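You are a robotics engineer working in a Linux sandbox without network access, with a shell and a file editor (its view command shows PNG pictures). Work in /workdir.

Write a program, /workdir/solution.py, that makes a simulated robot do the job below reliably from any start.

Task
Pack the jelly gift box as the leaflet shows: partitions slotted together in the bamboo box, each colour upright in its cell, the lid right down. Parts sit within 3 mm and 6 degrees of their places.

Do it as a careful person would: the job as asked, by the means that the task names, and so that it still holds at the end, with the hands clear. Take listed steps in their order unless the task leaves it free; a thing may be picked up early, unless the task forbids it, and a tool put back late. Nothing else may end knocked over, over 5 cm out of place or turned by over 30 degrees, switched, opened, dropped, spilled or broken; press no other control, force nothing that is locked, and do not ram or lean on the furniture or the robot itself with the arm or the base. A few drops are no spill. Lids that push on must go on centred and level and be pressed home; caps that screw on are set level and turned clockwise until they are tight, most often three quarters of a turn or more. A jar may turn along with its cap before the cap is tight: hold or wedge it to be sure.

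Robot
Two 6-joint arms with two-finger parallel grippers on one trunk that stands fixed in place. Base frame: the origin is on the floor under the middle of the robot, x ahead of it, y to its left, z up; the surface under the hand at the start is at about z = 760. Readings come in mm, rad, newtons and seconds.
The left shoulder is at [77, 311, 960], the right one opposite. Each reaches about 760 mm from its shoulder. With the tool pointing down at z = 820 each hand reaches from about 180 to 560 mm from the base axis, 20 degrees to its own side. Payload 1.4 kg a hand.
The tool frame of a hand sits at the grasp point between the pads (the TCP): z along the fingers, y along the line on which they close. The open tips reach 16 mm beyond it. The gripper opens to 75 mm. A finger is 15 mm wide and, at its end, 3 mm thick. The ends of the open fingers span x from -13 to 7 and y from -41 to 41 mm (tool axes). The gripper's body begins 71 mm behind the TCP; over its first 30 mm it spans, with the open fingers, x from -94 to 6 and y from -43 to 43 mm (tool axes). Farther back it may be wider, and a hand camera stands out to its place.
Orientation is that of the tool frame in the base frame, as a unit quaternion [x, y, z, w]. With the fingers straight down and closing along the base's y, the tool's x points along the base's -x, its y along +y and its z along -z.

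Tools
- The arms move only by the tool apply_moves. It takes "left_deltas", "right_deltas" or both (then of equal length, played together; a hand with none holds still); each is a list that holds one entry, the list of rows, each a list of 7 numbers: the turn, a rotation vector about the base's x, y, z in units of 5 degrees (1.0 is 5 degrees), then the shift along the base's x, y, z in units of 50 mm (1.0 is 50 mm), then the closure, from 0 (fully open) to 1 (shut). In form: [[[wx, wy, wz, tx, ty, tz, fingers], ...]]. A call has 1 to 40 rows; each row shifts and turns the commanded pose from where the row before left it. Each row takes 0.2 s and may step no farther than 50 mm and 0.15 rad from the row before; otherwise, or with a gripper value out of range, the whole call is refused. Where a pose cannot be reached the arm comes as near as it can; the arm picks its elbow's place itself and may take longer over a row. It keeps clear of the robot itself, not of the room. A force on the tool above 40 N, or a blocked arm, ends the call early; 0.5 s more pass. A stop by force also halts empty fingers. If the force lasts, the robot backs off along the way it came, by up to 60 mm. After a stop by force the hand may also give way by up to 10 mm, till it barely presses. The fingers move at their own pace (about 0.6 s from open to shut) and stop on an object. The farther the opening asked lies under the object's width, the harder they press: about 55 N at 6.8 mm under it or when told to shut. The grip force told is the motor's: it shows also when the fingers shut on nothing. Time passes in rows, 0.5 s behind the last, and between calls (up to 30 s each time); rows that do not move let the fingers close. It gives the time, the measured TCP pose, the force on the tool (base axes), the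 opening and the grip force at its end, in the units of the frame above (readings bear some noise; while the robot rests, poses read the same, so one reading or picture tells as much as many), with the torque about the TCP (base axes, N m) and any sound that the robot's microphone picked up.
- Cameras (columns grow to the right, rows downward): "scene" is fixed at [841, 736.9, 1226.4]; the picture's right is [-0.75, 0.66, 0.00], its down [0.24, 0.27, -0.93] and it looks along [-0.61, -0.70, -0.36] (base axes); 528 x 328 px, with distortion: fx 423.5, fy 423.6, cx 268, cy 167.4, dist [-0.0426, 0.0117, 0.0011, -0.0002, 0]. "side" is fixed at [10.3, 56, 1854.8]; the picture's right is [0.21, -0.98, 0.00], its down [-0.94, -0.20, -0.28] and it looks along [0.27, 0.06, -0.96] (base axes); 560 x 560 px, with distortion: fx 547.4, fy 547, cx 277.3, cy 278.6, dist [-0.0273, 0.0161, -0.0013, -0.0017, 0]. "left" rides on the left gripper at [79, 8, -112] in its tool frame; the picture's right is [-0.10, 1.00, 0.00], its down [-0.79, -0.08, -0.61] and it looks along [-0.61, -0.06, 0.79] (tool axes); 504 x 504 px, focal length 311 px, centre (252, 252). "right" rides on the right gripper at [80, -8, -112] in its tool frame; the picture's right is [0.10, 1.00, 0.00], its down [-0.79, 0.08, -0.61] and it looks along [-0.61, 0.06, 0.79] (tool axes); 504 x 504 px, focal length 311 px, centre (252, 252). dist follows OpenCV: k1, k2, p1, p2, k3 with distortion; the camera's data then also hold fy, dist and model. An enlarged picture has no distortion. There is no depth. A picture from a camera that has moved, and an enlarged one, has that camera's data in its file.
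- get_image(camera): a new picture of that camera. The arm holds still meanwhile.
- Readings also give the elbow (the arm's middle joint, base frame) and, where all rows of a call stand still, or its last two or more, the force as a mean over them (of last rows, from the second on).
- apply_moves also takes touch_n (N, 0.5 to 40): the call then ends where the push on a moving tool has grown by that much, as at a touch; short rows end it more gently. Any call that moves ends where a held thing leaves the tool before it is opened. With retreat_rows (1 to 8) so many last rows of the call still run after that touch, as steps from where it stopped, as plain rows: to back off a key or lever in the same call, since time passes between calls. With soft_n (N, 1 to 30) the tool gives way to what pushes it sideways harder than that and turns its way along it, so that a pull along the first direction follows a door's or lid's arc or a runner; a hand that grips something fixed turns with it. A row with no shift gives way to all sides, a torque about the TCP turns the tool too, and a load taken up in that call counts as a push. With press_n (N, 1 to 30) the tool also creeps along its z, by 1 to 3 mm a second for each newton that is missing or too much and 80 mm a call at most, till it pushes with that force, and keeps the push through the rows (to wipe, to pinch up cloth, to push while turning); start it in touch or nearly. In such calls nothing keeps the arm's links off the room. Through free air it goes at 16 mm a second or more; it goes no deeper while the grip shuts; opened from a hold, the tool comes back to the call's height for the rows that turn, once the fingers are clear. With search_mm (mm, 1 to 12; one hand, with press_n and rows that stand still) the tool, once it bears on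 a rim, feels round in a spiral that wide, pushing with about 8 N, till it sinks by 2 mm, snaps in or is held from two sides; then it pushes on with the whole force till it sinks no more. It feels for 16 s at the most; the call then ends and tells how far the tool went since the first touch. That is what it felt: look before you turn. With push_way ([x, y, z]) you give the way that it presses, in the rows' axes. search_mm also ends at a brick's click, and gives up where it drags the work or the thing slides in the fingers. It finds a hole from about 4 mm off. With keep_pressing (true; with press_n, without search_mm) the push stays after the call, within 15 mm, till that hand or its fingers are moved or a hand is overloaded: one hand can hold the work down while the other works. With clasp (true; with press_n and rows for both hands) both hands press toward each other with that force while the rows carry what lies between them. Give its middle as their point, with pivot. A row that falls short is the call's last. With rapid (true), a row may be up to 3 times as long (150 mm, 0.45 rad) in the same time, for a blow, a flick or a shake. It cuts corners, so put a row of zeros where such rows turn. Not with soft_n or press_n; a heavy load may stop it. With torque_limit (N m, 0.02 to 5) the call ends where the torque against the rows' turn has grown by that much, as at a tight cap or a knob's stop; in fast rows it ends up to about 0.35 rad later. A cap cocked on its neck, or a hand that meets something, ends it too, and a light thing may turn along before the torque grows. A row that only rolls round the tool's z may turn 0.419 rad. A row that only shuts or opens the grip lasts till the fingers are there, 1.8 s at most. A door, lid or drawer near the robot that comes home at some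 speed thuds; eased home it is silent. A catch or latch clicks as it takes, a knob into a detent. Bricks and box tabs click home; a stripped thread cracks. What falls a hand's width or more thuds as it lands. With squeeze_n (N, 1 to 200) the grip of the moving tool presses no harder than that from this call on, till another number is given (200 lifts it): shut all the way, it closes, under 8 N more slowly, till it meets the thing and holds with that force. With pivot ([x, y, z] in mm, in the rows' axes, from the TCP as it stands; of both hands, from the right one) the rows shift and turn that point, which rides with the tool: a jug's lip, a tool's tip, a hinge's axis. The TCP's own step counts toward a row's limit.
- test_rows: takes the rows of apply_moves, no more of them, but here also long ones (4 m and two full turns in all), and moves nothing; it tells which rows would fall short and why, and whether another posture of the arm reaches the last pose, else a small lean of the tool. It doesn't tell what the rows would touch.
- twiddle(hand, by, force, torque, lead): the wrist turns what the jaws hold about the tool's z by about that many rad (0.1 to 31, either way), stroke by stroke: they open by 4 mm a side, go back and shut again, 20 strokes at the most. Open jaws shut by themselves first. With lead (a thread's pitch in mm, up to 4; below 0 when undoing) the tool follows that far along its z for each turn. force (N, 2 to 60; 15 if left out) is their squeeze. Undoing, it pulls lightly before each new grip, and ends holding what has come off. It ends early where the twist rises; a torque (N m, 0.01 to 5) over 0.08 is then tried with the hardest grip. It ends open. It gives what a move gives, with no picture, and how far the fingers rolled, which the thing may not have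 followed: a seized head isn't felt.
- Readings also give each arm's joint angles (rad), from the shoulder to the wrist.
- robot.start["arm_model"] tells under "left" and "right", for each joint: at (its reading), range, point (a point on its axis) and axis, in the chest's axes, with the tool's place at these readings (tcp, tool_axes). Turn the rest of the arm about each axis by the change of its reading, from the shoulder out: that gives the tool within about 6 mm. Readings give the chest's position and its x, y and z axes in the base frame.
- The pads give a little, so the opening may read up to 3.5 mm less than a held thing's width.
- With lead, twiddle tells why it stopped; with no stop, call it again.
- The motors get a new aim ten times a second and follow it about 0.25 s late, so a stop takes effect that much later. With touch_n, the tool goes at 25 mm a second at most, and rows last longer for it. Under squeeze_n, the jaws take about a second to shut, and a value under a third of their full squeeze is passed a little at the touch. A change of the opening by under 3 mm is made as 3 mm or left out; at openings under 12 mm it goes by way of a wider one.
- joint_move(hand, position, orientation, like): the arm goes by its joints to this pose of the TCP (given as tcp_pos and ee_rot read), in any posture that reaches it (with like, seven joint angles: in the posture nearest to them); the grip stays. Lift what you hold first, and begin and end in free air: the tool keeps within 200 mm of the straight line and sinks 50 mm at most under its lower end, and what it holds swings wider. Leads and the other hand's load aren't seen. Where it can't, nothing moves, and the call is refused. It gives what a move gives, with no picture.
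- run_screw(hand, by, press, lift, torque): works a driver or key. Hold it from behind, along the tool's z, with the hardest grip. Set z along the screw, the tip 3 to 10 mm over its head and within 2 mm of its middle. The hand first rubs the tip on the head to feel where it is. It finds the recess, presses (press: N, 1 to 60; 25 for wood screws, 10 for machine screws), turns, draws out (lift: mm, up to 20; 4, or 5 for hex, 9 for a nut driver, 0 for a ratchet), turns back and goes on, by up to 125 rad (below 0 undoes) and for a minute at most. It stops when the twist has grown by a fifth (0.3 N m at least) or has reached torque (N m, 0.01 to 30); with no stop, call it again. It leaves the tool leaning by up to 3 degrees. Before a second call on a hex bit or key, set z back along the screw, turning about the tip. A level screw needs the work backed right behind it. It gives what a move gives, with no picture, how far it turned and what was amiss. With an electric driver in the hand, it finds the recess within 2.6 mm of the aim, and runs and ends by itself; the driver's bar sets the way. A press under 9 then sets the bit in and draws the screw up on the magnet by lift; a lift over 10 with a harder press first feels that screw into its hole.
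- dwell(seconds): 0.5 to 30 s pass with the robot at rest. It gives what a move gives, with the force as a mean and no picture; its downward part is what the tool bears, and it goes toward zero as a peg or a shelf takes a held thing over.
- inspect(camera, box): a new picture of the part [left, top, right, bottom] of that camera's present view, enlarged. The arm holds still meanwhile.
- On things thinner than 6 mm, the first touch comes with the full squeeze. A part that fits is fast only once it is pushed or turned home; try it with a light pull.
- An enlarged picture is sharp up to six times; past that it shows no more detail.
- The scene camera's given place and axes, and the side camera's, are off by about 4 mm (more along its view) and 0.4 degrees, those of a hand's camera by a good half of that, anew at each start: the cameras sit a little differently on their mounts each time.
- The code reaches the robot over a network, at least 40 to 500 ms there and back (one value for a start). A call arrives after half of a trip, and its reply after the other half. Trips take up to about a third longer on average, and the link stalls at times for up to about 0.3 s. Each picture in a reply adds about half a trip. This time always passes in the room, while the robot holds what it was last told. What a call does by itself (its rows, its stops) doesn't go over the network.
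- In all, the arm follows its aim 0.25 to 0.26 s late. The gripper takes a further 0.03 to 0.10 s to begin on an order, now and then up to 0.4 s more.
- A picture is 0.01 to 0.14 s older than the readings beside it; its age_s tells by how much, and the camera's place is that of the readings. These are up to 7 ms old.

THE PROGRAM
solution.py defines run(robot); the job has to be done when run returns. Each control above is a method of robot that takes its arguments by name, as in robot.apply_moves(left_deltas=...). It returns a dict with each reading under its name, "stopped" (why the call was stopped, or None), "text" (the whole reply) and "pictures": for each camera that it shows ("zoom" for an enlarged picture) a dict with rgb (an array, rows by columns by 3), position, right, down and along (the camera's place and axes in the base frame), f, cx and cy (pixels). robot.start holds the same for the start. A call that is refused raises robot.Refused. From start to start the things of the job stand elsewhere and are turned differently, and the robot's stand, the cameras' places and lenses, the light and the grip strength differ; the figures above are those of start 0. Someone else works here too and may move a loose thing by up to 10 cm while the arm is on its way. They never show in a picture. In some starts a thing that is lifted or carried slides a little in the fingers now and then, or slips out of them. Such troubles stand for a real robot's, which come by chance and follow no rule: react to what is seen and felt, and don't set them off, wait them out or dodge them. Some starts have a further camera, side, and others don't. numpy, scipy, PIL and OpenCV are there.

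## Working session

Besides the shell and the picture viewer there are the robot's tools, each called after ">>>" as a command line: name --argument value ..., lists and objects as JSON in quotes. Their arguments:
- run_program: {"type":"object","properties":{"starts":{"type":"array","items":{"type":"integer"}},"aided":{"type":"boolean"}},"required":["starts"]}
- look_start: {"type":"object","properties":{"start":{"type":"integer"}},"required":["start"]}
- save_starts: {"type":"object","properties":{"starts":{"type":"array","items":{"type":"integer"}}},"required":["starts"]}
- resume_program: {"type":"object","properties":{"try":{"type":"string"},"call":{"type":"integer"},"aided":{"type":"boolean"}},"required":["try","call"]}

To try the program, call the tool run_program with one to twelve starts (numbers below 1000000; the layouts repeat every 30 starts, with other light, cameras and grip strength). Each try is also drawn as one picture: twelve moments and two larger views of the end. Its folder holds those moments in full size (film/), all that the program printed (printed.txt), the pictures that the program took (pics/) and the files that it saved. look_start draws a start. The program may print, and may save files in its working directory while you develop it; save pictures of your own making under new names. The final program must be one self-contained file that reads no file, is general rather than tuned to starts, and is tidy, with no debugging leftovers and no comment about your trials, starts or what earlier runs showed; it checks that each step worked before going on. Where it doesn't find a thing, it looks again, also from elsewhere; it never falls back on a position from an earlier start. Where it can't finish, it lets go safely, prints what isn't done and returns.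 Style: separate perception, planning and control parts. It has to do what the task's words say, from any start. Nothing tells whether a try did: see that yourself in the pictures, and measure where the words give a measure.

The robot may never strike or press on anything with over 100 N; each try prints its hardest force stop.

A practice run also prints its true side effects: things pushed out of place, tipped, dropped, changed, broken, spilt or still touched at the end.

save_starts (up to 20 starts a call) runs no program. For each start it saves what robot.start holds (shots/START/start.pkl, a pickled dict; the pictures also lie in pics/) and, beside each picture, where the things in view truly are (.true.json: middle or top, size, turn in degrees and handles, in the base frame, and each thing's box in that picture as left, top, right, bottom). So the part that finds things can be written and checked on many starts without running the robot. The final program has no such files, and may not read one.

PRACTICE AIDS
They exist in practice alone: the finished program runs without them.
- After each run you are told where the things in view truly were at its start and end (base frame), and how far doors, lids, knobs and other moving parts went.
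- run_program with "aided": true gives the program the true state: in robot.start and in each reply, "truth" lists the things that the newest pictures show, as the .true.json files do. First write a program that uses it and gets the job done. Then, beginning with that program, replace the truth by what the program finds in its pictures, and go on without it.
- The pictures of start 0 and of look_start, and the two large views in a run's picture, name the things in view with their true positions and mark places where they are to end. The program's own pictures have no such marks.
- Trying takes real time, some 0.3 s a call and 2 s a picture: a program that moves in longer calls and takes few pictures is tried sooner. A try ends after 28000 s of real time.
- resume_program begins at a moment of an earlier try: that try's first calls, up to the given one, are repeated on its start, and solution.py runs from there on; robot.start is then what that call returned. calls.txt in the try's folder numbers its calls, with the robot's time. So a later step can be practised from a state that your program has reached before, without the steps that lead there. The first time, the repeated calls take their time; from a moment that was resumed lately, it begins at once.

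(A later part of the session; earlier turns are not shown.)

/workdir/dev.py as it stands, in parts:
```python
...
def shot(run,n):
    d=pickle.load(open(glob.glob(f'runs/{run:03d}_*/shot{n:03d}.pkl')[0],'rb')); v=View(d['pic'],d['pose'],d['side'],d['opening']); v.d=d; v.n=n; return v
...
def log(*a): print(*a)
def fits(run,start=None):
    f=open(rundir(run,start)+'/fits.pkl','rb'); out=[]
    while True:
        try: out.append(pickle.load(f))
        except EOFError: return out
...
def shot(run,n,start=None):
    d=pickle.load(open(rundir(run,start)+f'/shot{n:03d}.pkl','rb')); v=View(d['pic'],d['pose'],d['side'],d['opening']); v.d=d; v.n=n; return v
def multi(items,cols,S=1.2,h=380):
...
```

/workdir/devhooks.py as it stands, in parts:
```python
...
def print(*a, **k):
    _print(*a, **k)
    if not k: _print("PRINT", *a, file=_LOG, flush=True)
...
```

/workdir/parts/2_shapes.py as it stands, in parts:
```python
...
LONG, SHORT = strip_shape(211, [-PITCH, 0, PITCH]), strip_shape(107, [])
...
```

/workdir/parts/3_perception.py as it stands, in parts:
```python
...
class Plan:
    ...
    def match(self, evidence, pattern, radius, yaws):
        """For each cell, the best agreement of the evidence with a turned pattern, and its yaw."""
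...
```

```bash
cd /workdir && grep -A26 "===== red cup 0" runs/027_start16/log.txt | cut -c1-150 | grep -v "CUP.* 1.00 60"; echo; grep -A40 "===== purple cup 0" runs/027_start10/log.txt | cut -c1-150 | grep -v "CUP.* 1.00 60"; echo;  grep -A30 "===== red cup 0" runs/027_start11/log.txt | cut -c1-150
```

```text
===== red cup 0
    #56 CUP [377.1 106.9 763.2   0.   -0.   -0. ] 0.72 43 err [ 1.1  1.9 -0.8] yaw 61.0 tilt 0 
    #56 CUP [321.  183.  763.8  -0.    0.   -0. ] 1.00 27 err [ 1.   2.  -0.2] yaw -99.0 tilt 0 
stroke 3.5 [-0.5 -3.5 -0.1 -3.4 -2.2  4.3]
stroke 0.4 [ 0.  -0.1  1.5 -3.6 -4.6  2.1]
at grip [-0.2  0.5 -0.6] lean 0
gripped 33.0 [-0.2 -0.  -0. ]
    #58 CUP [302.8  28.2 795.1  -0.3  -0.2 -47.6] 0.86 31 err [ 1.7 -1.7 -1.9] yaw 124.0 tilt 0 
held moved [ 1.  -0.6  0.   0.  -0.1 -0. ]
    #59 CUP [ 425.8 -221.   819.8    0.2    0.2  -55.5] 0.47 17 err [ 2.8 -3.   0.8] yaw 116.0 tilt 1 
    #59 CUP [ 425.7 -220.7  819.9    0.3    0.3  -55.5] 0.34 13 err [ 2.7 -2.9  0.9] yaw 116.0 tilt 1 
    #59 SHINY_CUP [ 425.4 -220.5  819.8    0.1    0.1  -55.5] 0.77 23 err [ 2.5 -2.5  0.8] yaw 116.0 tilt 1 
held moved [-0.3  0.   0.   0.  -0.1 -0. ]
    #59 BOX [ 403.2 -142.4  760.1   -0.2    0.1  -93.6] 0.99 85 err [ 1.2 -1.4  0.6] yaw -94.0 tilt 0 
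line up 14.7 [-0.3  1.7 54.4  0.1  0.3 -0.4]
stroke 1.2 [ 0.8 -0.5  1.7 -2.6 -0.8 -0.4]
stroke 0.9 [-0.6 -0.  -1.   1.1  4.4 -2.1]
    #60 CUP [ 425.3 -222.   772.5   -0.    -0.3  -55.1] 0.08 3 err [ 2.2 -3.   0.5] yaw 117.0 tilt 0 
    #60 CUP [ 425.7 -221.9  774.1   -2.5   -2.1  -55.1] 0.25 9 err [ 2.  -2.1  2. ] yaw 117.0 tilt 0 
    #60 SHINY_CUP [ 424.7 -221.6  772.5   -0.1   -0.3  -55.1] 0.43 13 err [ 1.6 -2.6  0.5] yaw 117.0 tilt 0 

===== purple cup 0
    #65 CUP [410.7 214.6 763.1   0.    0.    0. ] 0.83 50 err [-12.3  12.6  -0.9] yaw 109.0 tilt 0 
    #65 CUP [342.7 280.7 763.9  -0.    0.   -0. ] 1.00 25 err [-15.3  10.7  -0.1] yaw -51.0 tilt 0 
    #66 CUP [409.9 214.1 762.8   0.    0.1   0. ] 0.97 58 err [-13.1  12.   -1.2] yaw 109.0 tilt 0 
    #66 CUP [475.3 348.6 763.5  -0.    0.   -0. ] 0.97 39 err [-17.7  14.6  -0.5] yaw 149.0 tilt 0 
    #67 CUP [472.7 212.6 761.2   0.1   0.1 -11.5] 0.10 6 err [ -1.3 -13.4  -2.8] yaw -130.0 tilt 0 
    #67 SHINY_CUP [474.7 211.9 761.9   0.1   0.1 -11.5] 0.28 17 err [  0.8 -14.2  -2.1] yaw -130.0 tilt 0 
PRINT Trying again: the purple cup is not where it was
===== purple cup 1
    #68 CUP [459.5 240.  762.5   0.    0.1   0. ] 0.95 57 err [-14.5  14.   -1.5] yaw -130.0 tilt 0 
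    #68 CUP [475.  348.4 763.5  -0.   -0.    0. ] 1.00 35 err [-18.   14.4  -0.5] yaw 149.0 tilt 0 
stroke 0.4 [-0.1  0.4 -0.1  3.6 -5.2 -5.9]
PRINT Trying again: the fingers came down on something
===== purple cup 2
    #70 CUP [410.5 281.7 762.7   0.    0.    0. ] 1.00 51 err [-14.5  12.7  -1.3] yaw 69.0 tilt 0 
    #70 CUP [461.1 241.  763.1   0.    0.    0. ] 0.72 43 err [-12.9  15.   -0.9] yaw -130.0 tilt 0 

===== red cup 0
    #55 CUP [341.7 164.9 761.8   0.    0.1   0. ] 1.00 60 err [-14.2  -1.1  -2.2] yaw -179.0 tilt 0 
    #55 CUP [281.8 101.8 762.2   0.    0.    0. ] 1.00 60 err [-15.2  -1.2  -1.8] yaw 80.0 tilt 0 
    #55 CUP [309.7  29.5 761.7   0.1   0.    0. ] 1.00 60 err [-16.2  -1.5  -2.3] yaw 5.0 tilt 0 
    #55 CUP [408.3 191.5 761.3  -0.    0.1  -0. ] 1.00 60 err [-13.7  -2.5  -2.7] yaw 165.0 tilt 0 
    #55 CUP [438.2  62.5 762.8  -0.    0.   -0. ] 1.00 60 err [-17.8  -1.5  -1.2] yaw -115.0 tilt 0 
    #55 CUP [374.3  46.2 762.7   0.1   0.1   0. ] 0.98 59 err [-16.6  -1.8  -1.3] yaw 125.0 tilt 0 
    #55 CUP [358.8 110.8 763.2   0.   -0.   -0. ] 0.65 39 err [-15.2  -1.2  -0.8] yaw 85.0 tilt 0 
    #56 CUP [311.4  31.6 762.9   0.1   0.1  52.8] 0.13 8 err [-14.6   0.6  -1.1] yaw 5.0 tilt 0 
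    #56 SHINY_CUP [309.9  31.5 762.5   0.1   0.   52.8] 0.20 12 err [-16.    0.5  -1.5] yaw 5.0 tilt 0 
PRINT Trying again: the red cup is not where it was
===== red cup 1
    #57 CUP [280.2 158.  762.7   0.    0.1   0. ] 1.00 60 err [-11.8  -2.   -1.3] yaw -75.0 tilt 0 
    #57 CUP [343.6 163.6 762.5   0.    0.1   0. ] 1.00 60 err [-12.4  -2.4  -1.5] yaw -179.0 tilt 0 
    #57 CUP [360.5 109.4 762.6   0.1   0.1   0. ] 1.00 60 err [-13.5  -2.7  -1.4] yaw 85.0 tilt 0 
    #57 CUP [409.4 190.5 763.    0.    0.1   0. ] 1.00 60 err [-12.5  -3.5  -1. ] yaw 165.0 tilt 0 
    #57 CUP [375.7  44.9 762.8   0.    0.    0. ] 1.00 60 err [-15.3  -3.1  -1.2] yaw 125.0 tilt 0 
    #57 CUP [312.   28.  761.8   0.1   0.1   0. ] 1.00 60 err [-13.9  -3.   -2.2] yaw 5.0 tilt 0 
    #57 CUP [440.1  61.2 762.6   0.1   0.1   0. ] 1.00 60 err [-15.8  -2.9  -1.4] yaw -115.0 tilt 0 
    #57 CUP [424.3 125.7 763.3   0.    0.    0. ] 1.00 39 err [-14.7  -3.3  -0.7] yaw -155.0 tilt 0 
    #58 CUP [311.8  30.  762.5   0.1   0.1  52.5] 0.07 4 err [-14.1  -1.   -1.5] yaw 5.0 tilt 0 
    #58 SHINY_CUP [318.7  31.5 764.2   0.1   0.2  52.5] 0.57 34 err [-7.3  0.5  0.2] yaw 5.0 tilt 0 
PRINT Trying again: the red cup is not where it was
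===== red cup 2
    #59 CUP [359.1 111.3 761.3   0.1   0.    0. ] 1.00 60 err [-14.9  -0.7  -2.7] yaw 85.0 tilt 0 
    #59 CUP [408.4 192.3 760.9   0.    0.1   0. ] 1.00 60 err [-13.6  -1.7  -3.1] yaw 165.0 tilt 0 
    #59 CUP [374.7  46.8 761.6   0.1   0.1   0. ] 1.00 60 err [-16.2  -1.2  -2.4] yaw 125.0 tilt 0 
    #59 CUP [309.8  30.6 761.8   0.1   0.    0. ] 1.00 60 err [-16.1  -0.4  -2.2] yaw 5.0 tilt 0 
    #59 CUP [439.4  63.  761.3   0.1   0.1   0. ] 1.00 60 err [-16.6  -1.1  -2.7] yaw -115.0 tilt 0 
    #59 CUP [281.9 102.9 762.6   0.1   0.    0. ] 0.77 46 err [-15.1  -0.1  -1.4] yaw 80.0 tilt 0 
    #59 CUP [341.5 166.  762.9   0.   -0.   -0. ] 1.00 37 err [-14.5   0.   -1.1] yaw -179.0 tilt 0 
```

```bash
cd /workdir && grep -A12 "===== short partition 0" runs/027_start2/log.txt | tail -14 | cut -c1-150; python - <<'EOF'
from dev import *
multi([(27,18,37),(27,18,38),(27,18,39),(27,16,57),(27,16,59),(27,16,60),(27,10,67),(27,10,69),(27,11,56),(27,11,58),(27,2,70),(27,2,69)],4,S=1.0)
EOF
```

```text
--
===== short partition 0
    #33 SHORT [ 164.1 -371.5  766.1   -0.     0.   -90.6] 0.89 33 err [-17.9  -0.5   0.1] yaw -90.0 tilt 0 ['0.88']
    #33 SHORT [ 164.  -394.3  766.1   -0.     0.   -90.4] 0.65 31 err [-18.  -23.3   0.1] yaw -90.0 tilt 0 ['0.00']
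    #33 SHORT [ 321.  -432.1  765.9    0.     0.   -89.7] 0.98 49 err [139.  -61.1  -0.1] yaw -90.0 tilt 0 ['0.18', '0.50']
    #33 SHORT [ 320.9 -397.1  765.9   -0.     0.   -89.9] 0.94 45 err [138.9 -26.1  -0.1] yaw -90.0 tilt 0 ['0.05', '0.00']
    #34 SHORT [ 333.9 -307.6  765.9    0.    -0.   -89.9] 0.95 42 err [151.9  63.4  -0.1] yaw -90.0 tilt 0 ['0.62']
    #35 SHORT [ 333.9 -317.   765.9    0.    -0.   -89.8] 0.02 1 err [151.9  53.9  -0.1] yaw -90.0 tilt 0 ['0.01', '0.59']
PRINT Trying again: the short partition is not where it was
===== short partition 1
    #36 SHORT [ 334.5 -307.8  766.2   -0.    -0.   -90.2] 0.95 42 err [152.5  63.3   0.2] yaw -90.0 tilt 0 ['0.59']
    #37 SHORT [ 334.3 -316.6  766.2   -0.    -0.   -90.2] 0.02 1 err [152.3  54.4   0.2] yaw -90.0 tilt 0 ['0.04', '0.55']
PRINT Trying again: the short partition is not where it was
===== short partition 2
```

View /workdir/v/a.png

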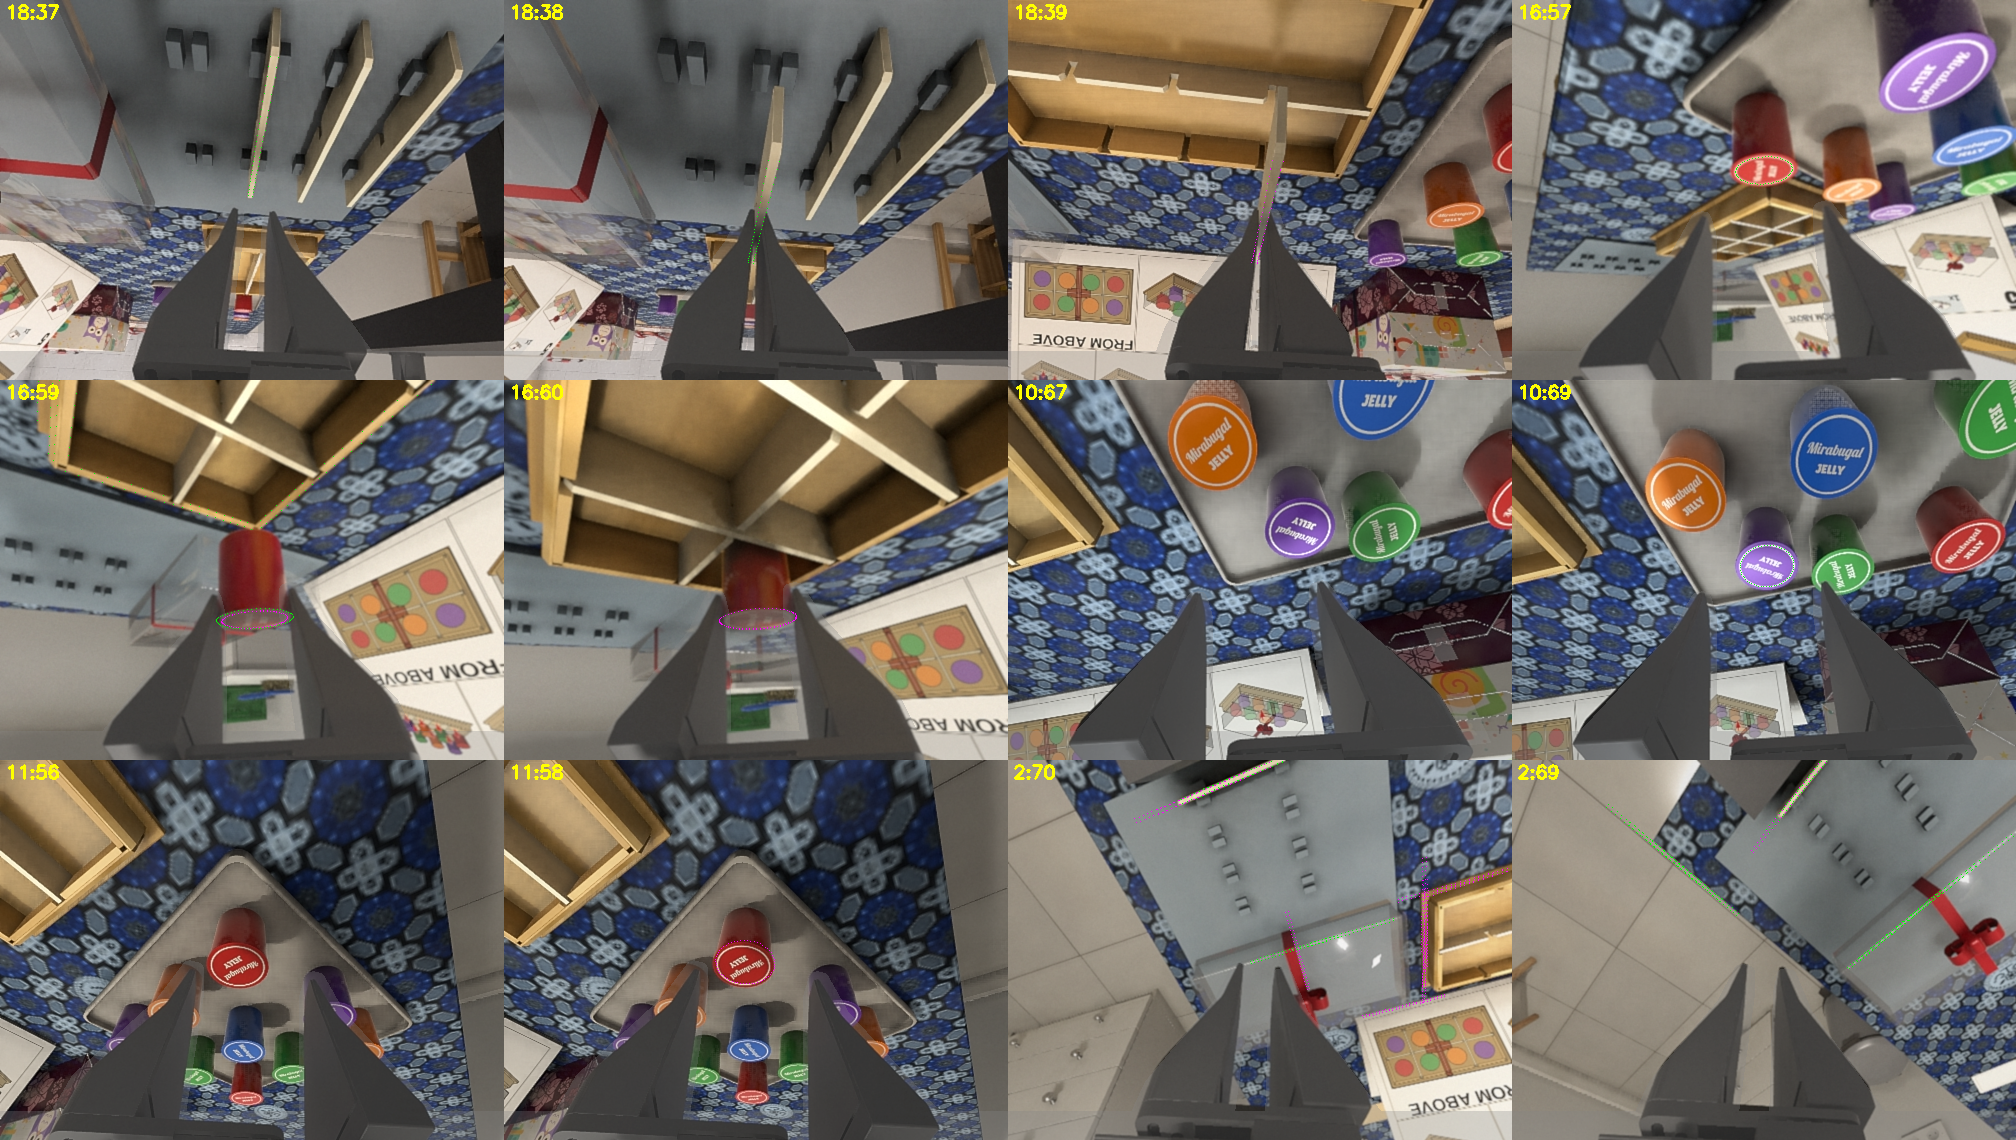

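```bash
cd /workdir && grep -B9 -A3 "^SHORT" runs/027_start13/log.txt | cut -c1-140 | head -42; echo; awk '/===== red cup 0/{c++} c==2' runs/027_start19/log.txt | head -60 | cut -c1-130 | grep -v "BOX\|1.00 60"
```

```text
    #78 CUP [328.3 166.3 761.8   0.    0.1   0. ] 1.00 60 err [11.4 -3.7 -2.2] yaw 65.0 tilt 0 
    #78 CUP [272.3 178.3 762.    0.    0.    0. ] 1.00 60 err [11.3 -2.7 -2. ] yaw 162.0 tilt 0 
    #78 CUP [401.9 225.7 761.9   0.    0.1   0. ] 1.00 60 err [11.9 -5.3 -2.1] yaw 145.0 tilt 0 
    #78 CUP [268.8 240.  763.2  -0.    0.   -0. ] 1.00 39 err [12.8 -2.  -0.8] yaw -95.0 tilt 0 
    #79 CUP [271.  240.5 762.5   0.    0.1   0. ] 1.00 60 err [15.1 -1.5 -1.5] yaw -95.0 tilt 0 
    #79 CUP [274.6 178.8 762.3   0.1   0.1   0. ] 1.00 60 err [13.7 -2.2 -1.7] yaw 162.0 tilt 0 
    #79 CUP [330.1 167.5 762.4   0.1   0.1   0. ] 1.00 60 err [13.1 -2.5 -1.6] yaw 65.0 tilt 0 
    #79 CUP [395.1 161.1 763.2   0.    0.1   0. ] 1.00 60 err [11.2 -2.9 -0.8] yaw -175.0 tilt 0 
    #79 CUP [401.4 226.8 764.1  -0.   -0.    0. ] 1.00 37 err [11.4 -4.2  0.1] yaw 145.0 tilt 0 
SHORT [  8.6  15.5 -37.3  -0.    0.   -0. ]
PRINT Trying again: the left arm fell short
===== orange cup 1
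    #80 CUP [270.7 239.7 762.3   0.    0.1   0. ] 1.00 60 err [14.7 -2.3 -1.7] yaw -95.0 tilt 0 
    #80 CUP [273.8 178.  762.4   0.1   0.1   0. ] 0.87 52 err [12.9 -3.  -1.6] yaw 162.0 tilt 0 
    #80 CUP [329.6 166.3 762.3   0.    0.1   0. ] 1.00 60 err [12.6 -3.7 -1.7] yaw 65.0 tilt 0 
    #80 CUP [394.6 159.8 763.2   0.    0.    0. ] 1.00 60 err [10.6 -4.2 -0.8] yaw -175.0 tilt 0 
    #80 CUP [401.5 225.6 763.8  -0.   -0.    0. ] 1.00 32 err [11.5 -5.4 -0.2] yaw 145.0 tilt 0 
SHORT [  3.1   8.6 -33.4  -0.    0.   -0. ]
PRINT Trying again: the left arm fell short
===== orange cup 2
    #81 CUP [402.7 225.2 761.8   0.    0.1   0. ] 1.00 60 err [12.7 -5.8 -2.2] yaw 145.0 tilt 0 
    #81 CUP [272.8 177.9 762.4   0.   -0.   -0. ] 1.00 55 err [11.8 -3.1 -1.6] yaw 162.0 tilt 0 
    #81 CUP [328.9 165.7 761.7   0.1   0.    0. ] 1.00 60 err [11.9 -4.3 -2.3] yaw 65.0 tilt 0 
    #82 CUP [269.7 240.1 762.2   0.    0.    0. ] 1.00 60 err [13.7 -1.9 -1.8] yaw -95.0 tilt 0 
    #82 CUP [273.  178.3 761.8   0.    0.1   0. ] 1.00 60 err [12.1 -2.7 -2.2] yaw 162.0 tilt 0 
    #82 CUP [402.2 225.6 762.3  -0.    0.1  -0. ] 1.00 60 err [12.2 -5.4 -1.7] yaw 145.0 tilt 0 
SHORT [ -4.7   3.6 -30.4  -0.    0.    0. ]
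PRINT Trying again: the left arm fell short
===== orange cup 3
    #83 CUP [269.2 238.9 762.2   0.    0.    0. ] 1.00 60 err [13.2 -3.1 -1.8] yaw -95.0 tilt 0 

===== red cup 0
stroke 1.8 [ 1.7  0.1  1.3 -0.1 -3.  -2. ]
at grip [-0.8 -0.2  0.2] lean 0
gripped 33.1 [-0.7  0.3  2.1]
    #114 CUP [385.1 355.8 794.2   0.6  -0.1  10.2] 1.00 39 err [ 0.   2.6 -2.8] yaw 160.0 tilt 0 
held moved [ 1.8 -0.9  0.   0.1  0.   0. ]
    #115 CUP [415.6  85.7 817.7   0.5  -0.8 -32. ] 1.00 39 err [ 1.4  0.6 -2.3] yaw 118.0 tilt 1 
held moved [ 0.  0. -0.  0.  0.  0.]
line up 14.9 [-0.1  4.  54.   0.7 -0.5 -0.2]
stroke 1.6 [ 1.2 -0.5  0.3 -0.1 -8.3 -1.3]
stroke 0.7 [-0.5 -0.3  0.6 -1.9  0.5 -0.2]
    #116 CUP [414.1  83.3 768.6   0.4   0.1 -31.7] 1.00 39 err [ 1.2  0.2 -2.4] yaw 118.0 tilt 1 
held moved [ 0.  0. -0.  0.  0.  0.]
line up 3.0 [ 1.9  2.1  3.1  0.2 -0.2 -0. ]
stroke 0.6 [ 0.4 -0.5  0.2  2.3 -1.4  0.4]
    #117 CUP [410.5  83.2 770.4   0.4   0.6 -31.7] 1.00 39 err [ 0.7  0.1 -2.6] yaw 118.0 tilt 1 
held moved [-0.  0. -0.  0.  0.  0.]
line up 1.0 [-0.8  0.3  4.3  0.   0.5  0.1]
lowered [ 0.5  0.4 -0.8  0.1 -3.2  1.9] [-0.1 -0.3  1.9]
    #118 CUP [406.   84.3 766.3   0.1   0.3 -31.9] 0.57 21 err [-3.9  1.3  1.3] yaw 118.0 tilt 1 
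    #118 CUP [409.4  83.  762.9   0.4   0.7 -31.9] 1.00 37 err [-0.4 -0.1 -2.1] yaw 118.0 tilt 1 
held moved [-1.1  0.1 -3.4  0.   0.4  0. ]
standing [-1.3  0.5 -3.4  0.   0.7 -0. ]
seated 4.3 0.2 [-0.1 -4.2 -0.1  0.1 -0.  -0. ]
stroke 0.7 [ 0.6  0.4  0.3 -0.6 -5.1  0.5]
at grip [0.7 0.3 0.7] lean 0
gripped 33.4 [0.1 0.3 1.3]
    #121 CUP [410.2  84.2 793.1   0.3  -0.3 -31.4] 1.00 40 err [ 1.1  1.1 -1.9] yaw 118.0 tilt 0 
held moved [ 1.1 -0.9  0.   0.  -0.  -0. ]
===== red cup 1
    #122 CUP [414.5  82.7 819.2   0.3  -0.4 -31.9] 1.00 40 err [ 1.3  1.6 -2.8] yaw 118.0 tilt 0 
held moved [ 0. -0. -0. -0. -0.  0.]
line up 15.0 [ 0.7  0.6 56.   0.4 -0.2 -0.4]
stroke 3.7 [  2.   -2.4   2.8  -5.3 -10.4  -2.8]
stroke 1.1 [ 0.8  0.  -0.2  3.8 -4.6  4.1]
stroke 0.8 [-0.7  0.3  0.5  1.9  0.2 -2.3]
    #123 CUP [414.   82.8 768.2   0.1  -0.1 -31.3] 1.00 40 err [ 0.9  0.8 -1.8] yaw 119.0 tilt 0 
held moved [ 0.  0. -0.  0. -0. -0.]
line up 3.2 [ 2.5  1.8  2.6  0.1 -0.4  0.3]
stroke 1.2 [ 0.7 -0.9  0.4  1.2 -2.7  0.7]
stroke 1.3 [ 1.  -0.4  0.3 -5.1 -2.9  0.1]
stroke 0.4 [-0.4 -0.2 -0.4  2.1 -0.6 -0.8]
    #124 CUP [411.3  82.8 771.7   0.2   0.2 -31.6] 1.00 40 err [ 1.3  0.8 -2.3] yaw 118.0 tilt 0 
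held moved [ 0. -0. -0.  0. -0. -0.]
line up 0.6 [-0.4  0.4  6.2 -0.1 -0.3 -0.1]
lowered [ 0.5 -0.5 -1.7  2.7  5.7 -4.9] [-1.1  1.6  2.4]
```

```bash
cd /workdir && for s in 1 7 10; do echo "-- $s"; grep -B7 "is held up" runs/027_start$s/log.txt | grep -v "held moved\|BOX" | cut -c1-130; done; cat > s7.py <<'EOF'
from dev import *
R={}
for run,sts in((27,(1,4,7,9,10,12,13,16,19)),):
  for st in sts:
    F=fits(run,st); seen=set()
    for f in F:
        if f[1]!='CUP' or f[0] in seen: continue
        seen.add(f[0]); v=shot(run,f[0],st)
        if v.d['opening']>38 or v.d['opening']<27: continue
        p=round(np.degrees(np.arccos(-(inv(f[3])@v.d['tool'])[2,2]))/5)*5
        R.setdefault(p,[]).append(f[4])
for p in sorted(R): print(p,len(R[p]),np.percentile(R[p],[0,10,50]))
E=[]
import re
for d in glob.glob('runs/027_*/log.txt'):
    for l in open(d):
        m=re.match(r"\s+#\d+ (SHORT|LONG) \[.*?\] (\S+) (\d+) err \[(.*?)\] yaw.*\['(\S+)', '(\S+)'\]",l)
        if m and int(m[3])>=(42 if m[1]=='SHORT' else 70): E.append((norm(np.array(m[4].split(),float))<30 and float(m[2])>.97,min(float(m[5]),float(m[6])),int(m[3])))
E=np.array(E); print('true',np.sort(E[E[:,0]==1,1])[:25],'false',np.sort(E[E[:,0]==0,1])[-25:])
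EOF
python s7.py
```

```text
-- 1
    #30 SHORT [400.3 -50.9 795.8   0.1   5.    0.5] 0.96 23 err [-4.7 -4.9  2.8] yaw 1.0 tilt 0 ['0.77']
line up 0.8 [-0.8 -0.4 31.5  0.1  4.9  0.3]
lowered [-0.2  0.4 -2.5 -3.  -1.3  1.4] [-1.2 -0.3  4.3]
lowered [  2.9   0.8  -1.6   4.7 -11.4  -0.7] [-8.1 -5.9  2.2]
lowered [  3.1   0.7 -14.8 -17.3 -13.2  -2.9] [ 2.3 -0.4  8. ]
PRINT Trying again: the short partition is held up
--
line up 1.0 [-1.2 -0.8 31.7  0.1  4.9 -0.2]
lowered [ 0.1  0.7  0.5  1.2 -5.3  5.8] [-1.9 -2.   1.4]
lowered [ 2.5  1.6  0.7  2.7 -7.3 -2.4] [-6.1 -4.5  0.4]
lowered [  1.6   0.8   1.7   3.  -11.3  -2.1] [ 9.4  6.  -3.1]
lowered [ 1.7  0.5 -9.2  1.1 -9.3 -2.2] [4.1 2.  8.1]
PRINT Trying again: the short partition is held up
--
    #34 SHORT [399.1 -50.6 795.8   0.1   5.    0.3] 0.96 23 err [-4.9 -5.6  1.8] yaw 1.0 tilt 1 ['0.90']
line up 0.6 [-1.8  0.1 31.9  0.1  4.8  0.2]
lowered [ 0.  -0.9 -2.  -2.7  1.5 -2.3] [ 0.4 -0.2  5.1]
lowered [ 3.   0.2 -1.4  5.  -8.6 -2.3] [-7.2 -2.9  1.9]
lowered [  3.    0.1 -13.7 -19.2 -12.4   3.4] [4.5 2.4 7.9]
PRINT Trying again: the short partition is held up
-- 7
line up 0.9 [-1.4  0.6 31.9  0.2  4.7  0.3]
lowered [ 1.3  0.   0.3  4.2 -0.4  0.9] [0.8 1.4 2.9]
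lowered [ 3.   0.5  0.6 11.5 -9.6 -2.6] [-10.4  -9.6  -0.5]
lowered [ 2.2 -0.3  0.5  4.9 -5.1 -1.4] [ 5.4  6.9 -0.8]
lowered [ 1.8 -0.8 -8.   7.5  2.9  3.4] [1.8 1.4 8.6]
PRINT Trying again: the short partition is held up
-- 10
    #46 SHORT [385.8  11.  796.3   0.3   5.2  -0.3] 1.00 26 err [-5.2  9.9  1.3] yaw 178.0 tilt 5 ['0.92']
line up 0.7 [-1.6 -0.5 32.2  0.2  5.  -0.1]
lowered [  1.6   1.4   0.8   8.6 -12.6   0.8] [-2.8 -3.2  0.4]
lowered [  4.1   1.4   0.2  12.7 -18.5  -3.4] [-6.7 -4.  -0.7]
lowered [  2.    0.6 -10.5 -14.7 -19.2  -0.2] [7.9 4.7 4. ]
PRINT Trying again: the short partition is held up
10 9 [1. 1. 1.]
15 281 [0.21 0.95 1.  ]
20 19 [1. 1. 1.]
25 43 [0.87 0.95 1.  ]
30 35 [0.44 0.6  0.85]
35 6 [0.22 0.35 0.55]
40 11 [0.08 0.17 0.31]
true [0.   0.   0.   0.13 0.15 0.16 0.16 0.2  0.22 0.32 0.36 0.43 0.46 0.5  0.51 0.51 0.54 0.54 0.56 0.57 0.57 0.57 0.6  0.6  0.62] false [0.03 0.04 0.04 0.04 0.04 0.05 0.07 0.08 0.08 0.14 0.14 0.15 0.16 0.16 0.17 0.18 0.18 0.22 0.23 0.23 0.27 0.35 0.35 0.45 0.75]
```

```bash
cd /workdir && wc -l parts/*.py && cat build.py ed.py && cat parts/1_geometry.py parts/2_shapes.py
```

```text
  137 parts/1_geometry.py
  154 parts/2_shapes.py
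  378 parts/3_perception.py
  193 parts/4_planning.py
  170 parts/5_control.py
  384 parts/6_job.py
 1416 total
import glob,sys,re
# build.py [final | job file]
final='final' in sys.argv
parts=sorted(glob.glob('parts/[0-9]*.py'))
extra=[a for a in sys.argv[1:] if a.endswith('.py')]
src=''.join(open(p).read() for p in parts)
if final: src=''.join(l for l in src.splitlines(True) if '#DEV' not in l)
else: src+=open('devhooks.py').read()+''.join(open(p).read() for p in extra)
compile(src,'solution.py','exec'); open('solution.py','w').write(src); print(len(src.splitlines()),'lines')
def sub(f,a,b,n=1):
    f='/workdir/parts/'+{1:'1_geometry',2:'2_shapes',3:'3_perception',4:'4_planning',5:'5_control',6:'6_job'}[f]+'.py' if isinstance(f,int) else f
    s=open(f).read(); assert s.count(a)>=1,(f,a); assert n==0 or s.count(a)==1,('many',a); open(f,'w').write(s.replace(a,b))
"""Packs the jelly gift box: partitions, then cups by colour, then the lid.

Lengths are in mm and angles in radians, unless a name says degrees. A pose is a 4x4 matrix.
The parts of this file: geometry, shapes, perception, planning, control, and the job itself.
"""
from dataclasses import dataclass

import cv2
import numpy as np
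from numpy.linalg import inv, norm
from scipy.optimize import least_squares
from scipy.spatial import ConvexHull
from scipy.spatial.transform import Rotation

DEG = np.pi / 180
TABLE = 760.0


class Trouble(Exception):
    """A step did not come out as planned."""


# ======================================================================================
# Geometry
# ======================================================================================

def frame(rotation=np.eye(3), origin=(0, 0, 0)):
    pose = np.eye(4)
    pose[:3, :3], pose[:3, 3] = rotation, origin
    return pose


def turn(vector):
    return cv2.Rodrigues(np.asarray(vector, float))[0]


def flat(x, y, z, yaw=0.0):
    """A pose that is turned about the vertical only."""
    return frame(turn([0, 0, yaw]), (x, y, z))


def nudge(step):
    """The pose of a shift (first three numbers) and a rotation vector (last three)."""
    return frame(turn(step[3:]), step[:3])


def raised(pose, height):
    return flat(0, 0, height) @ pose


def at_height(pose, z):
    return raised(pose, z - pose[2, 3])


def carry(pose, points):
    return np.asarray(points, float) @ pose[:3, :3].T + pose[:3, 3]


def gap(goal, start):
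    """The shift and the rotation vector that lead from start to goal, in their common frame."""
    rotation = cv2.Rodrigues(goal[:3, :3] @ start[:3, :3].T)[0].ravel()
    return np.concatenate([goal[:3, 3] - start[:3, 3], rotation])


def between(start, goal, part):
    step = gap(goal, start) * part
    return frame(turn(step[3:]) @ start[:3, :3], start[:3, 3] + step[:3])


def wrap(angle, period=2 * np.pi):
    return (angle + period / 2) % period - period / 2


def yaw_of(pose):
    return np.arctan2(pose[1, 0], pose[0, 0])


def tilt_of(pose):
    return np.arccos(np.clip(pose[2, 2], -1, 1))


def levelled(pose):
    return flat(*pose[:3, 3], yaw_of(pose))


def unit(vectors):
    return vectors / (norm(vectors, axis=-1, keepdims=True) + 1e-12)


def hand_pose(point, yaw=0.0, pitch=0.0):
    """Fingers down. At yaw 0 they close along y, with the camera on the -x side; a positive
    pitch swings their tips away from that side."""
    return frame(turn([0, 0, yaw]) @ turn([0, np.pi - pitch, 0]), point)


class Chain:
    """The kinematics of one arm."""

    JOINTS = [0, 1, 3, 4, 5, 6]
    ELBOW, LEAST_BEND = 2, 0.52         # a straighter arm strays from its readings

    def __init__(self, start, side):
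        model, chest = start["arm_model"][side], np.array(start["chest position"])
        self.zero = np.array(model["at"])[self.JOINTS]
        self.limits = np.array(model["range"])[self.JOINTS]
        self.limits[self.ELBOW, 0] = self.LEAST_BEND
        self.points = np.array(model["point"])[self.JOINTS] + chest
        self.axes = unit(np.array(model["axis"])[self.JOINTS])
        axes = Rotation.from_matrix(np.array(model["tool_axes"]).T).as_matrix()
        self.tool = frame(axes, model["tcp"] + chest)

    def links(self, joints):
        """The tool's pose, and each joint's axis and a point on it."""
        rotation, shift, axes, points = np.eye(3), np.zeros(3), [], []
        for axis, point, angle in zip(self.axes, self.points, joints - self.zero):
            axes.append(rotation @ axis)
            points.append(rotation @ point + shift)
            rotation = rotation @ turn(axis * angle)
            shift = points[-1] - rotation @ point
        return frame(rotation, shift) @ self.tool, np.array(axes), np.array(points)

    def pose(self, joints):
        return self.links(joints)[0]

    def solve(self, goal, joints):
        """The joints for a pose, searched from the given ones, and how far they miss it."""
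        scale = np.array([1, 1, 1, 200, 200, 200.0])
        for _ in range(25):
            pose, axes, points = self.links(joints)
            error = gap(goal, pose) * scale
            miss = norm(error)
            if miss < 0.01:
                break
            slope = np.c_[np.cross(axes, pose[:3, 3] - points), axes] * scale
            step = np.linalg.solve(slope @ slope.T + (0.01 + 2 * miss) * np.eye(6), slope @ error)
            joints = np.clip(joints + step * min(1, 0.4 / np.abs(step).max()), *self.limits.T)
        return joints, miss


# ======================================================================================
# Shapes: what the things look like. Each has its origin in the middle of its foot.
# ======================================================================================

FLOOR = 5.0             # the box's floor, over its foot
RIM = 27.0
PITCH = 52.0            # from cell to cell
CUP_HEIGHT = 38.0
STRIP_HEIGHT = 22.0
LID_HEIGHT = 45.3
BOARD = TABLE + 6
TRAY = TABLE + 4

# How an edge shows: only against the background; also as a crease; as the border of a
# coloured face; as a thin bright line; as any strong change of colour.
OUTLINE, CREASE, BORDER, LINE, STEP = range(5)


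def block(x, y, z):
    return np.array([[a, b, c] for a in x for b in y for c in z], float)


def circle(radius, z, count):
    angle = np.arange(count) * 2 * np.pi / count
    return np.c_[radius * np.cos(angle), radius * np.sin(angle), np.full(count, z)]


def segment(kind, start, end, inward=(0, 0, 0), spacing=4.0):
    """Samples of a straight edge, as rows of kind, point, direction and the face's side."""
    start, end = np.array(start, float), np.array(end, float)
    count = max(1, int(norm(end - start) / spacing))
    return [np.r_[kind, start + (end - start) * (i + 0.5) / count, unit(end - start), inward]
            for i in range(count)]


def hoop(kind, radius, z, count):
    return [np.r_[kind, p, -p[1] / radius, p[0] / radius, 0, 0, 0, 0] for p in circle(radius, z, count)]


class Shape:
    """Convex solids that hide what is behind them, and edges to look for in a picture."""

    def __init__(self, solids, edges, outline=None, face=None):
        self.outline, self.face = outline, face
        self.corners = np.vstack(solids)
        planes = [np.unique(ConvexHull(solid).equations.round(5), axis=0) for solid in solids]
        most = max(map(len, planes))
        self.planes = np.array([np.resize(p, (most, 4)) for p in planes])
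        edges = np.array(edges)
        self.kind, self.points, self.along, self.inward = edges[:, 0], edges[:, 1:4], edges[:, 4:7], edges[:, 7:]

    def hides(self, eye, points, grown=-0.02):
        """Which points are out of the eye's sight (all in this shape's frame)."""
        normals = self.planes[..., :3].reshape(-1, 3).T
        size = (len(points),) + self.planes.shape[:2]
        room = grown - self.planes[..., 3] - (points @ normals).reshape(size)
        rate = (unit(eye - points) @ normals).reshape(size)
        rate[np.abs(rate) < 1e-9] = 1e-9
        enter = np.where(rate < 0, room / rate, 0.3).max(2)
        leave = np.where(rate > 0, room / rate, 1e9).min(2)
        return (np.maximum(enter, 0.3) < leave).any(1)


def box_shape():
    """A flange, four walls, and liners that leave grooves between them."""
    flange, outer, inner = (115, 63), (109.6, 57.6), (102.5, 50.5)
    solids, edges = [block((-115, 115), (-63, 63), (2.3, 4.7))], []
    for axis, grooves in ((0, [-PITCH, 0, PITCH]), (1, [0])):
        for sign in (1, -1):
            def at(along, out, z):
                return [along, sign * out, z] if axis == 0 else [sign * out, along, z]

            wall, face = outer[1 - axis], inner[1 - axis]
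            profile = [(face + 3.2, 5.4), (wall, 5.4), (wall, 24.1), (wall - 2, RIM), (face + 3.2, RIM)]
            solids.append([at(a, out, z) for a in (1 - outer[axis], outer[axis] - 1) for out, z in profile])
            for size, inset, z in ((flange, 0, 4.7), (flange, 0, 2.3), (outer, 0, 24.1), (outer, 2, RIM)):
                half, out = size[axis] - 4, size[1 - axis] - inset
                edges += segment(OUTLINE, at(-half, out, z), at(half, out, z), spacing=5)
            cuts = [-inner[axis] - 2] + grooves + [inner[axis] + 2]
            for left, right in zip(cuts, cuts[1:]):
                a, b = left + 2, right - 2
                bevel_a, bevel_b = 2 * (left in grooves), 2 * (right in grooves)
                profile = [(a, 5.4), (b, 5.4), (b, RIM - bevel_b), (b - bevel_b, RIM),
                           (a + bevel_a, RIM), (a, RIM - bevel_a)]
                solids.append([at(u, out, z) for out in (face, face + 3.2) for u, z in profile])
                edges += segment(CREASE, at(a + 3, face, RIM), at(b - 3, face, RIM), spacing=5)
    return Shape([np.array(s, float) for s in solids], edges, outline="wood")


def strip_shape(length, slots):
    """A partition. Its top face, broken by the slots that open upward, is the brightest part."""
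    half, top, low = length / 2, STRIP_HEIGHT, 10.7
    solids, edges = [block((-half, half), (-1.5, 1.5), (0, low))], []
    cuts = [-half - 2] + slots + [half + 2]
    for left, right in zip(cuts, cuts[1:]):
        a, b = left + 2, right - 2
        profile = [(a, low if left in slots else 0), (a, top - (3 if left in slots else 2)), (a + 2, top),
                   (b - 2, top), (b, top - (3 if right in slots else 2)), (b, low if right in slots else 0)]
        solids.append(np.array([[x, y, z] for x, z in profile for y in (-1.5, 1.5)]))
        for side in (-1, 1):
            edges += segment(BORDER, (a + 3, 1.5 * side, top), (b - 3, 1.5 * side, top), (0, -side, 0))
    return Shape(solids, edges, face="pale")


def cup_shape(edges):
    solids = [np.vstack([circle(14.5, 0, 16), circle(16, 36, 16)]),
              np.vstack([circle(17.5, 36.5, 16), circle(17.5, CUP_HEIGHT, 16)])]
    return Shape(solids, edges, face="white")


def lid_shape():
    """The lid is clear: only its ribbon and its bow show, and hide what is behind them."""
    solids, edges = [block((-24, 24), (-10, 10), (LID_HEIGHT, 67))], []
    for end in (-1, 1):
        profile = [(10 * end, LID_HEIGHT), (60.5 * end, LID_HEIGHT), (62.3 * end, LID_HEIGHT - 2), (62.3 * end, 1)]
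        for a, b in zip(profile, profile[1:]):
            solids.append(np.array([[x, y - end * t, z - t / 2] for x in (-5.9, 5.9) for y, z in (a, b)
                                    for t in (0, 0.3)]))
            edges += segment(OUTLINE, (-4.5, *b), (4.5, *b), spacing=1.5)
            for x in (-5.9, 5.9):
                edges += segment(OUTLINE, (x, *a), (x, *b))
    return Shape(solids, edges, outline="red")


BOX, LID = box_shape(), lid_shape()
CUP = cup_shape(hoop(LINE, 15.3, CUP_HEIGHT, 60))           # known by the ring printed on its top
SHINY_CUP = cup_shape(hoop(STEP, 17.7, CUP_HEIGHT, 60))     # known by its rim, when glare hides the ring
LONG, SHORT = strip_shape(211, [-PITCH, 0, PITCH]), strip_shape(107, [])


@dataclass(eq=False)
class Thing:
    name: str
    shape: Shape
    pose: np.ndarray = None     # where it was last seen
    seat: np.ndarray = None     # where it belongs, in the box's frame
    colour: str = None
    stop: np.ndarray = None     # where in the box it is, or is being taken to

    def covers(self, point, margin):
        """Whether a point lies over this thing's footprint."""
        return (np.abs(carry(inv(self.pose), point)[:2]) < self.shape.corners[:, :2].max(0) + margin).all()


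def packing_list():
    """The leaflet's steps. Seen from above, the box's x runs along its rows from left to right."""
    rows = {PITCH / 2: ("purple", "orange", "green", "red"), -PITCH / 2: ("red", "green", "orange", "purple")}
    parts = [Thing("long partition", LONG, seat=flat(0, 0, FLOOR))]
    parts += [Thing("short partition", SHORT, seat=flat(x, 0, FLOOR, np.pi / 2)) for x in (-PITCH, 0, PITCH)]
    parts += [Thing(row[i] + " cup", CUP, seat=flat((i - 1.5) * PITCH, y, FLOOR), colour=row[i])
              for i in (3, 2, 1, 0) for y, row in rows.items()]
    return parts + [Thing("lid", LID, seat=flat(0, 0, FLOOR))]
```

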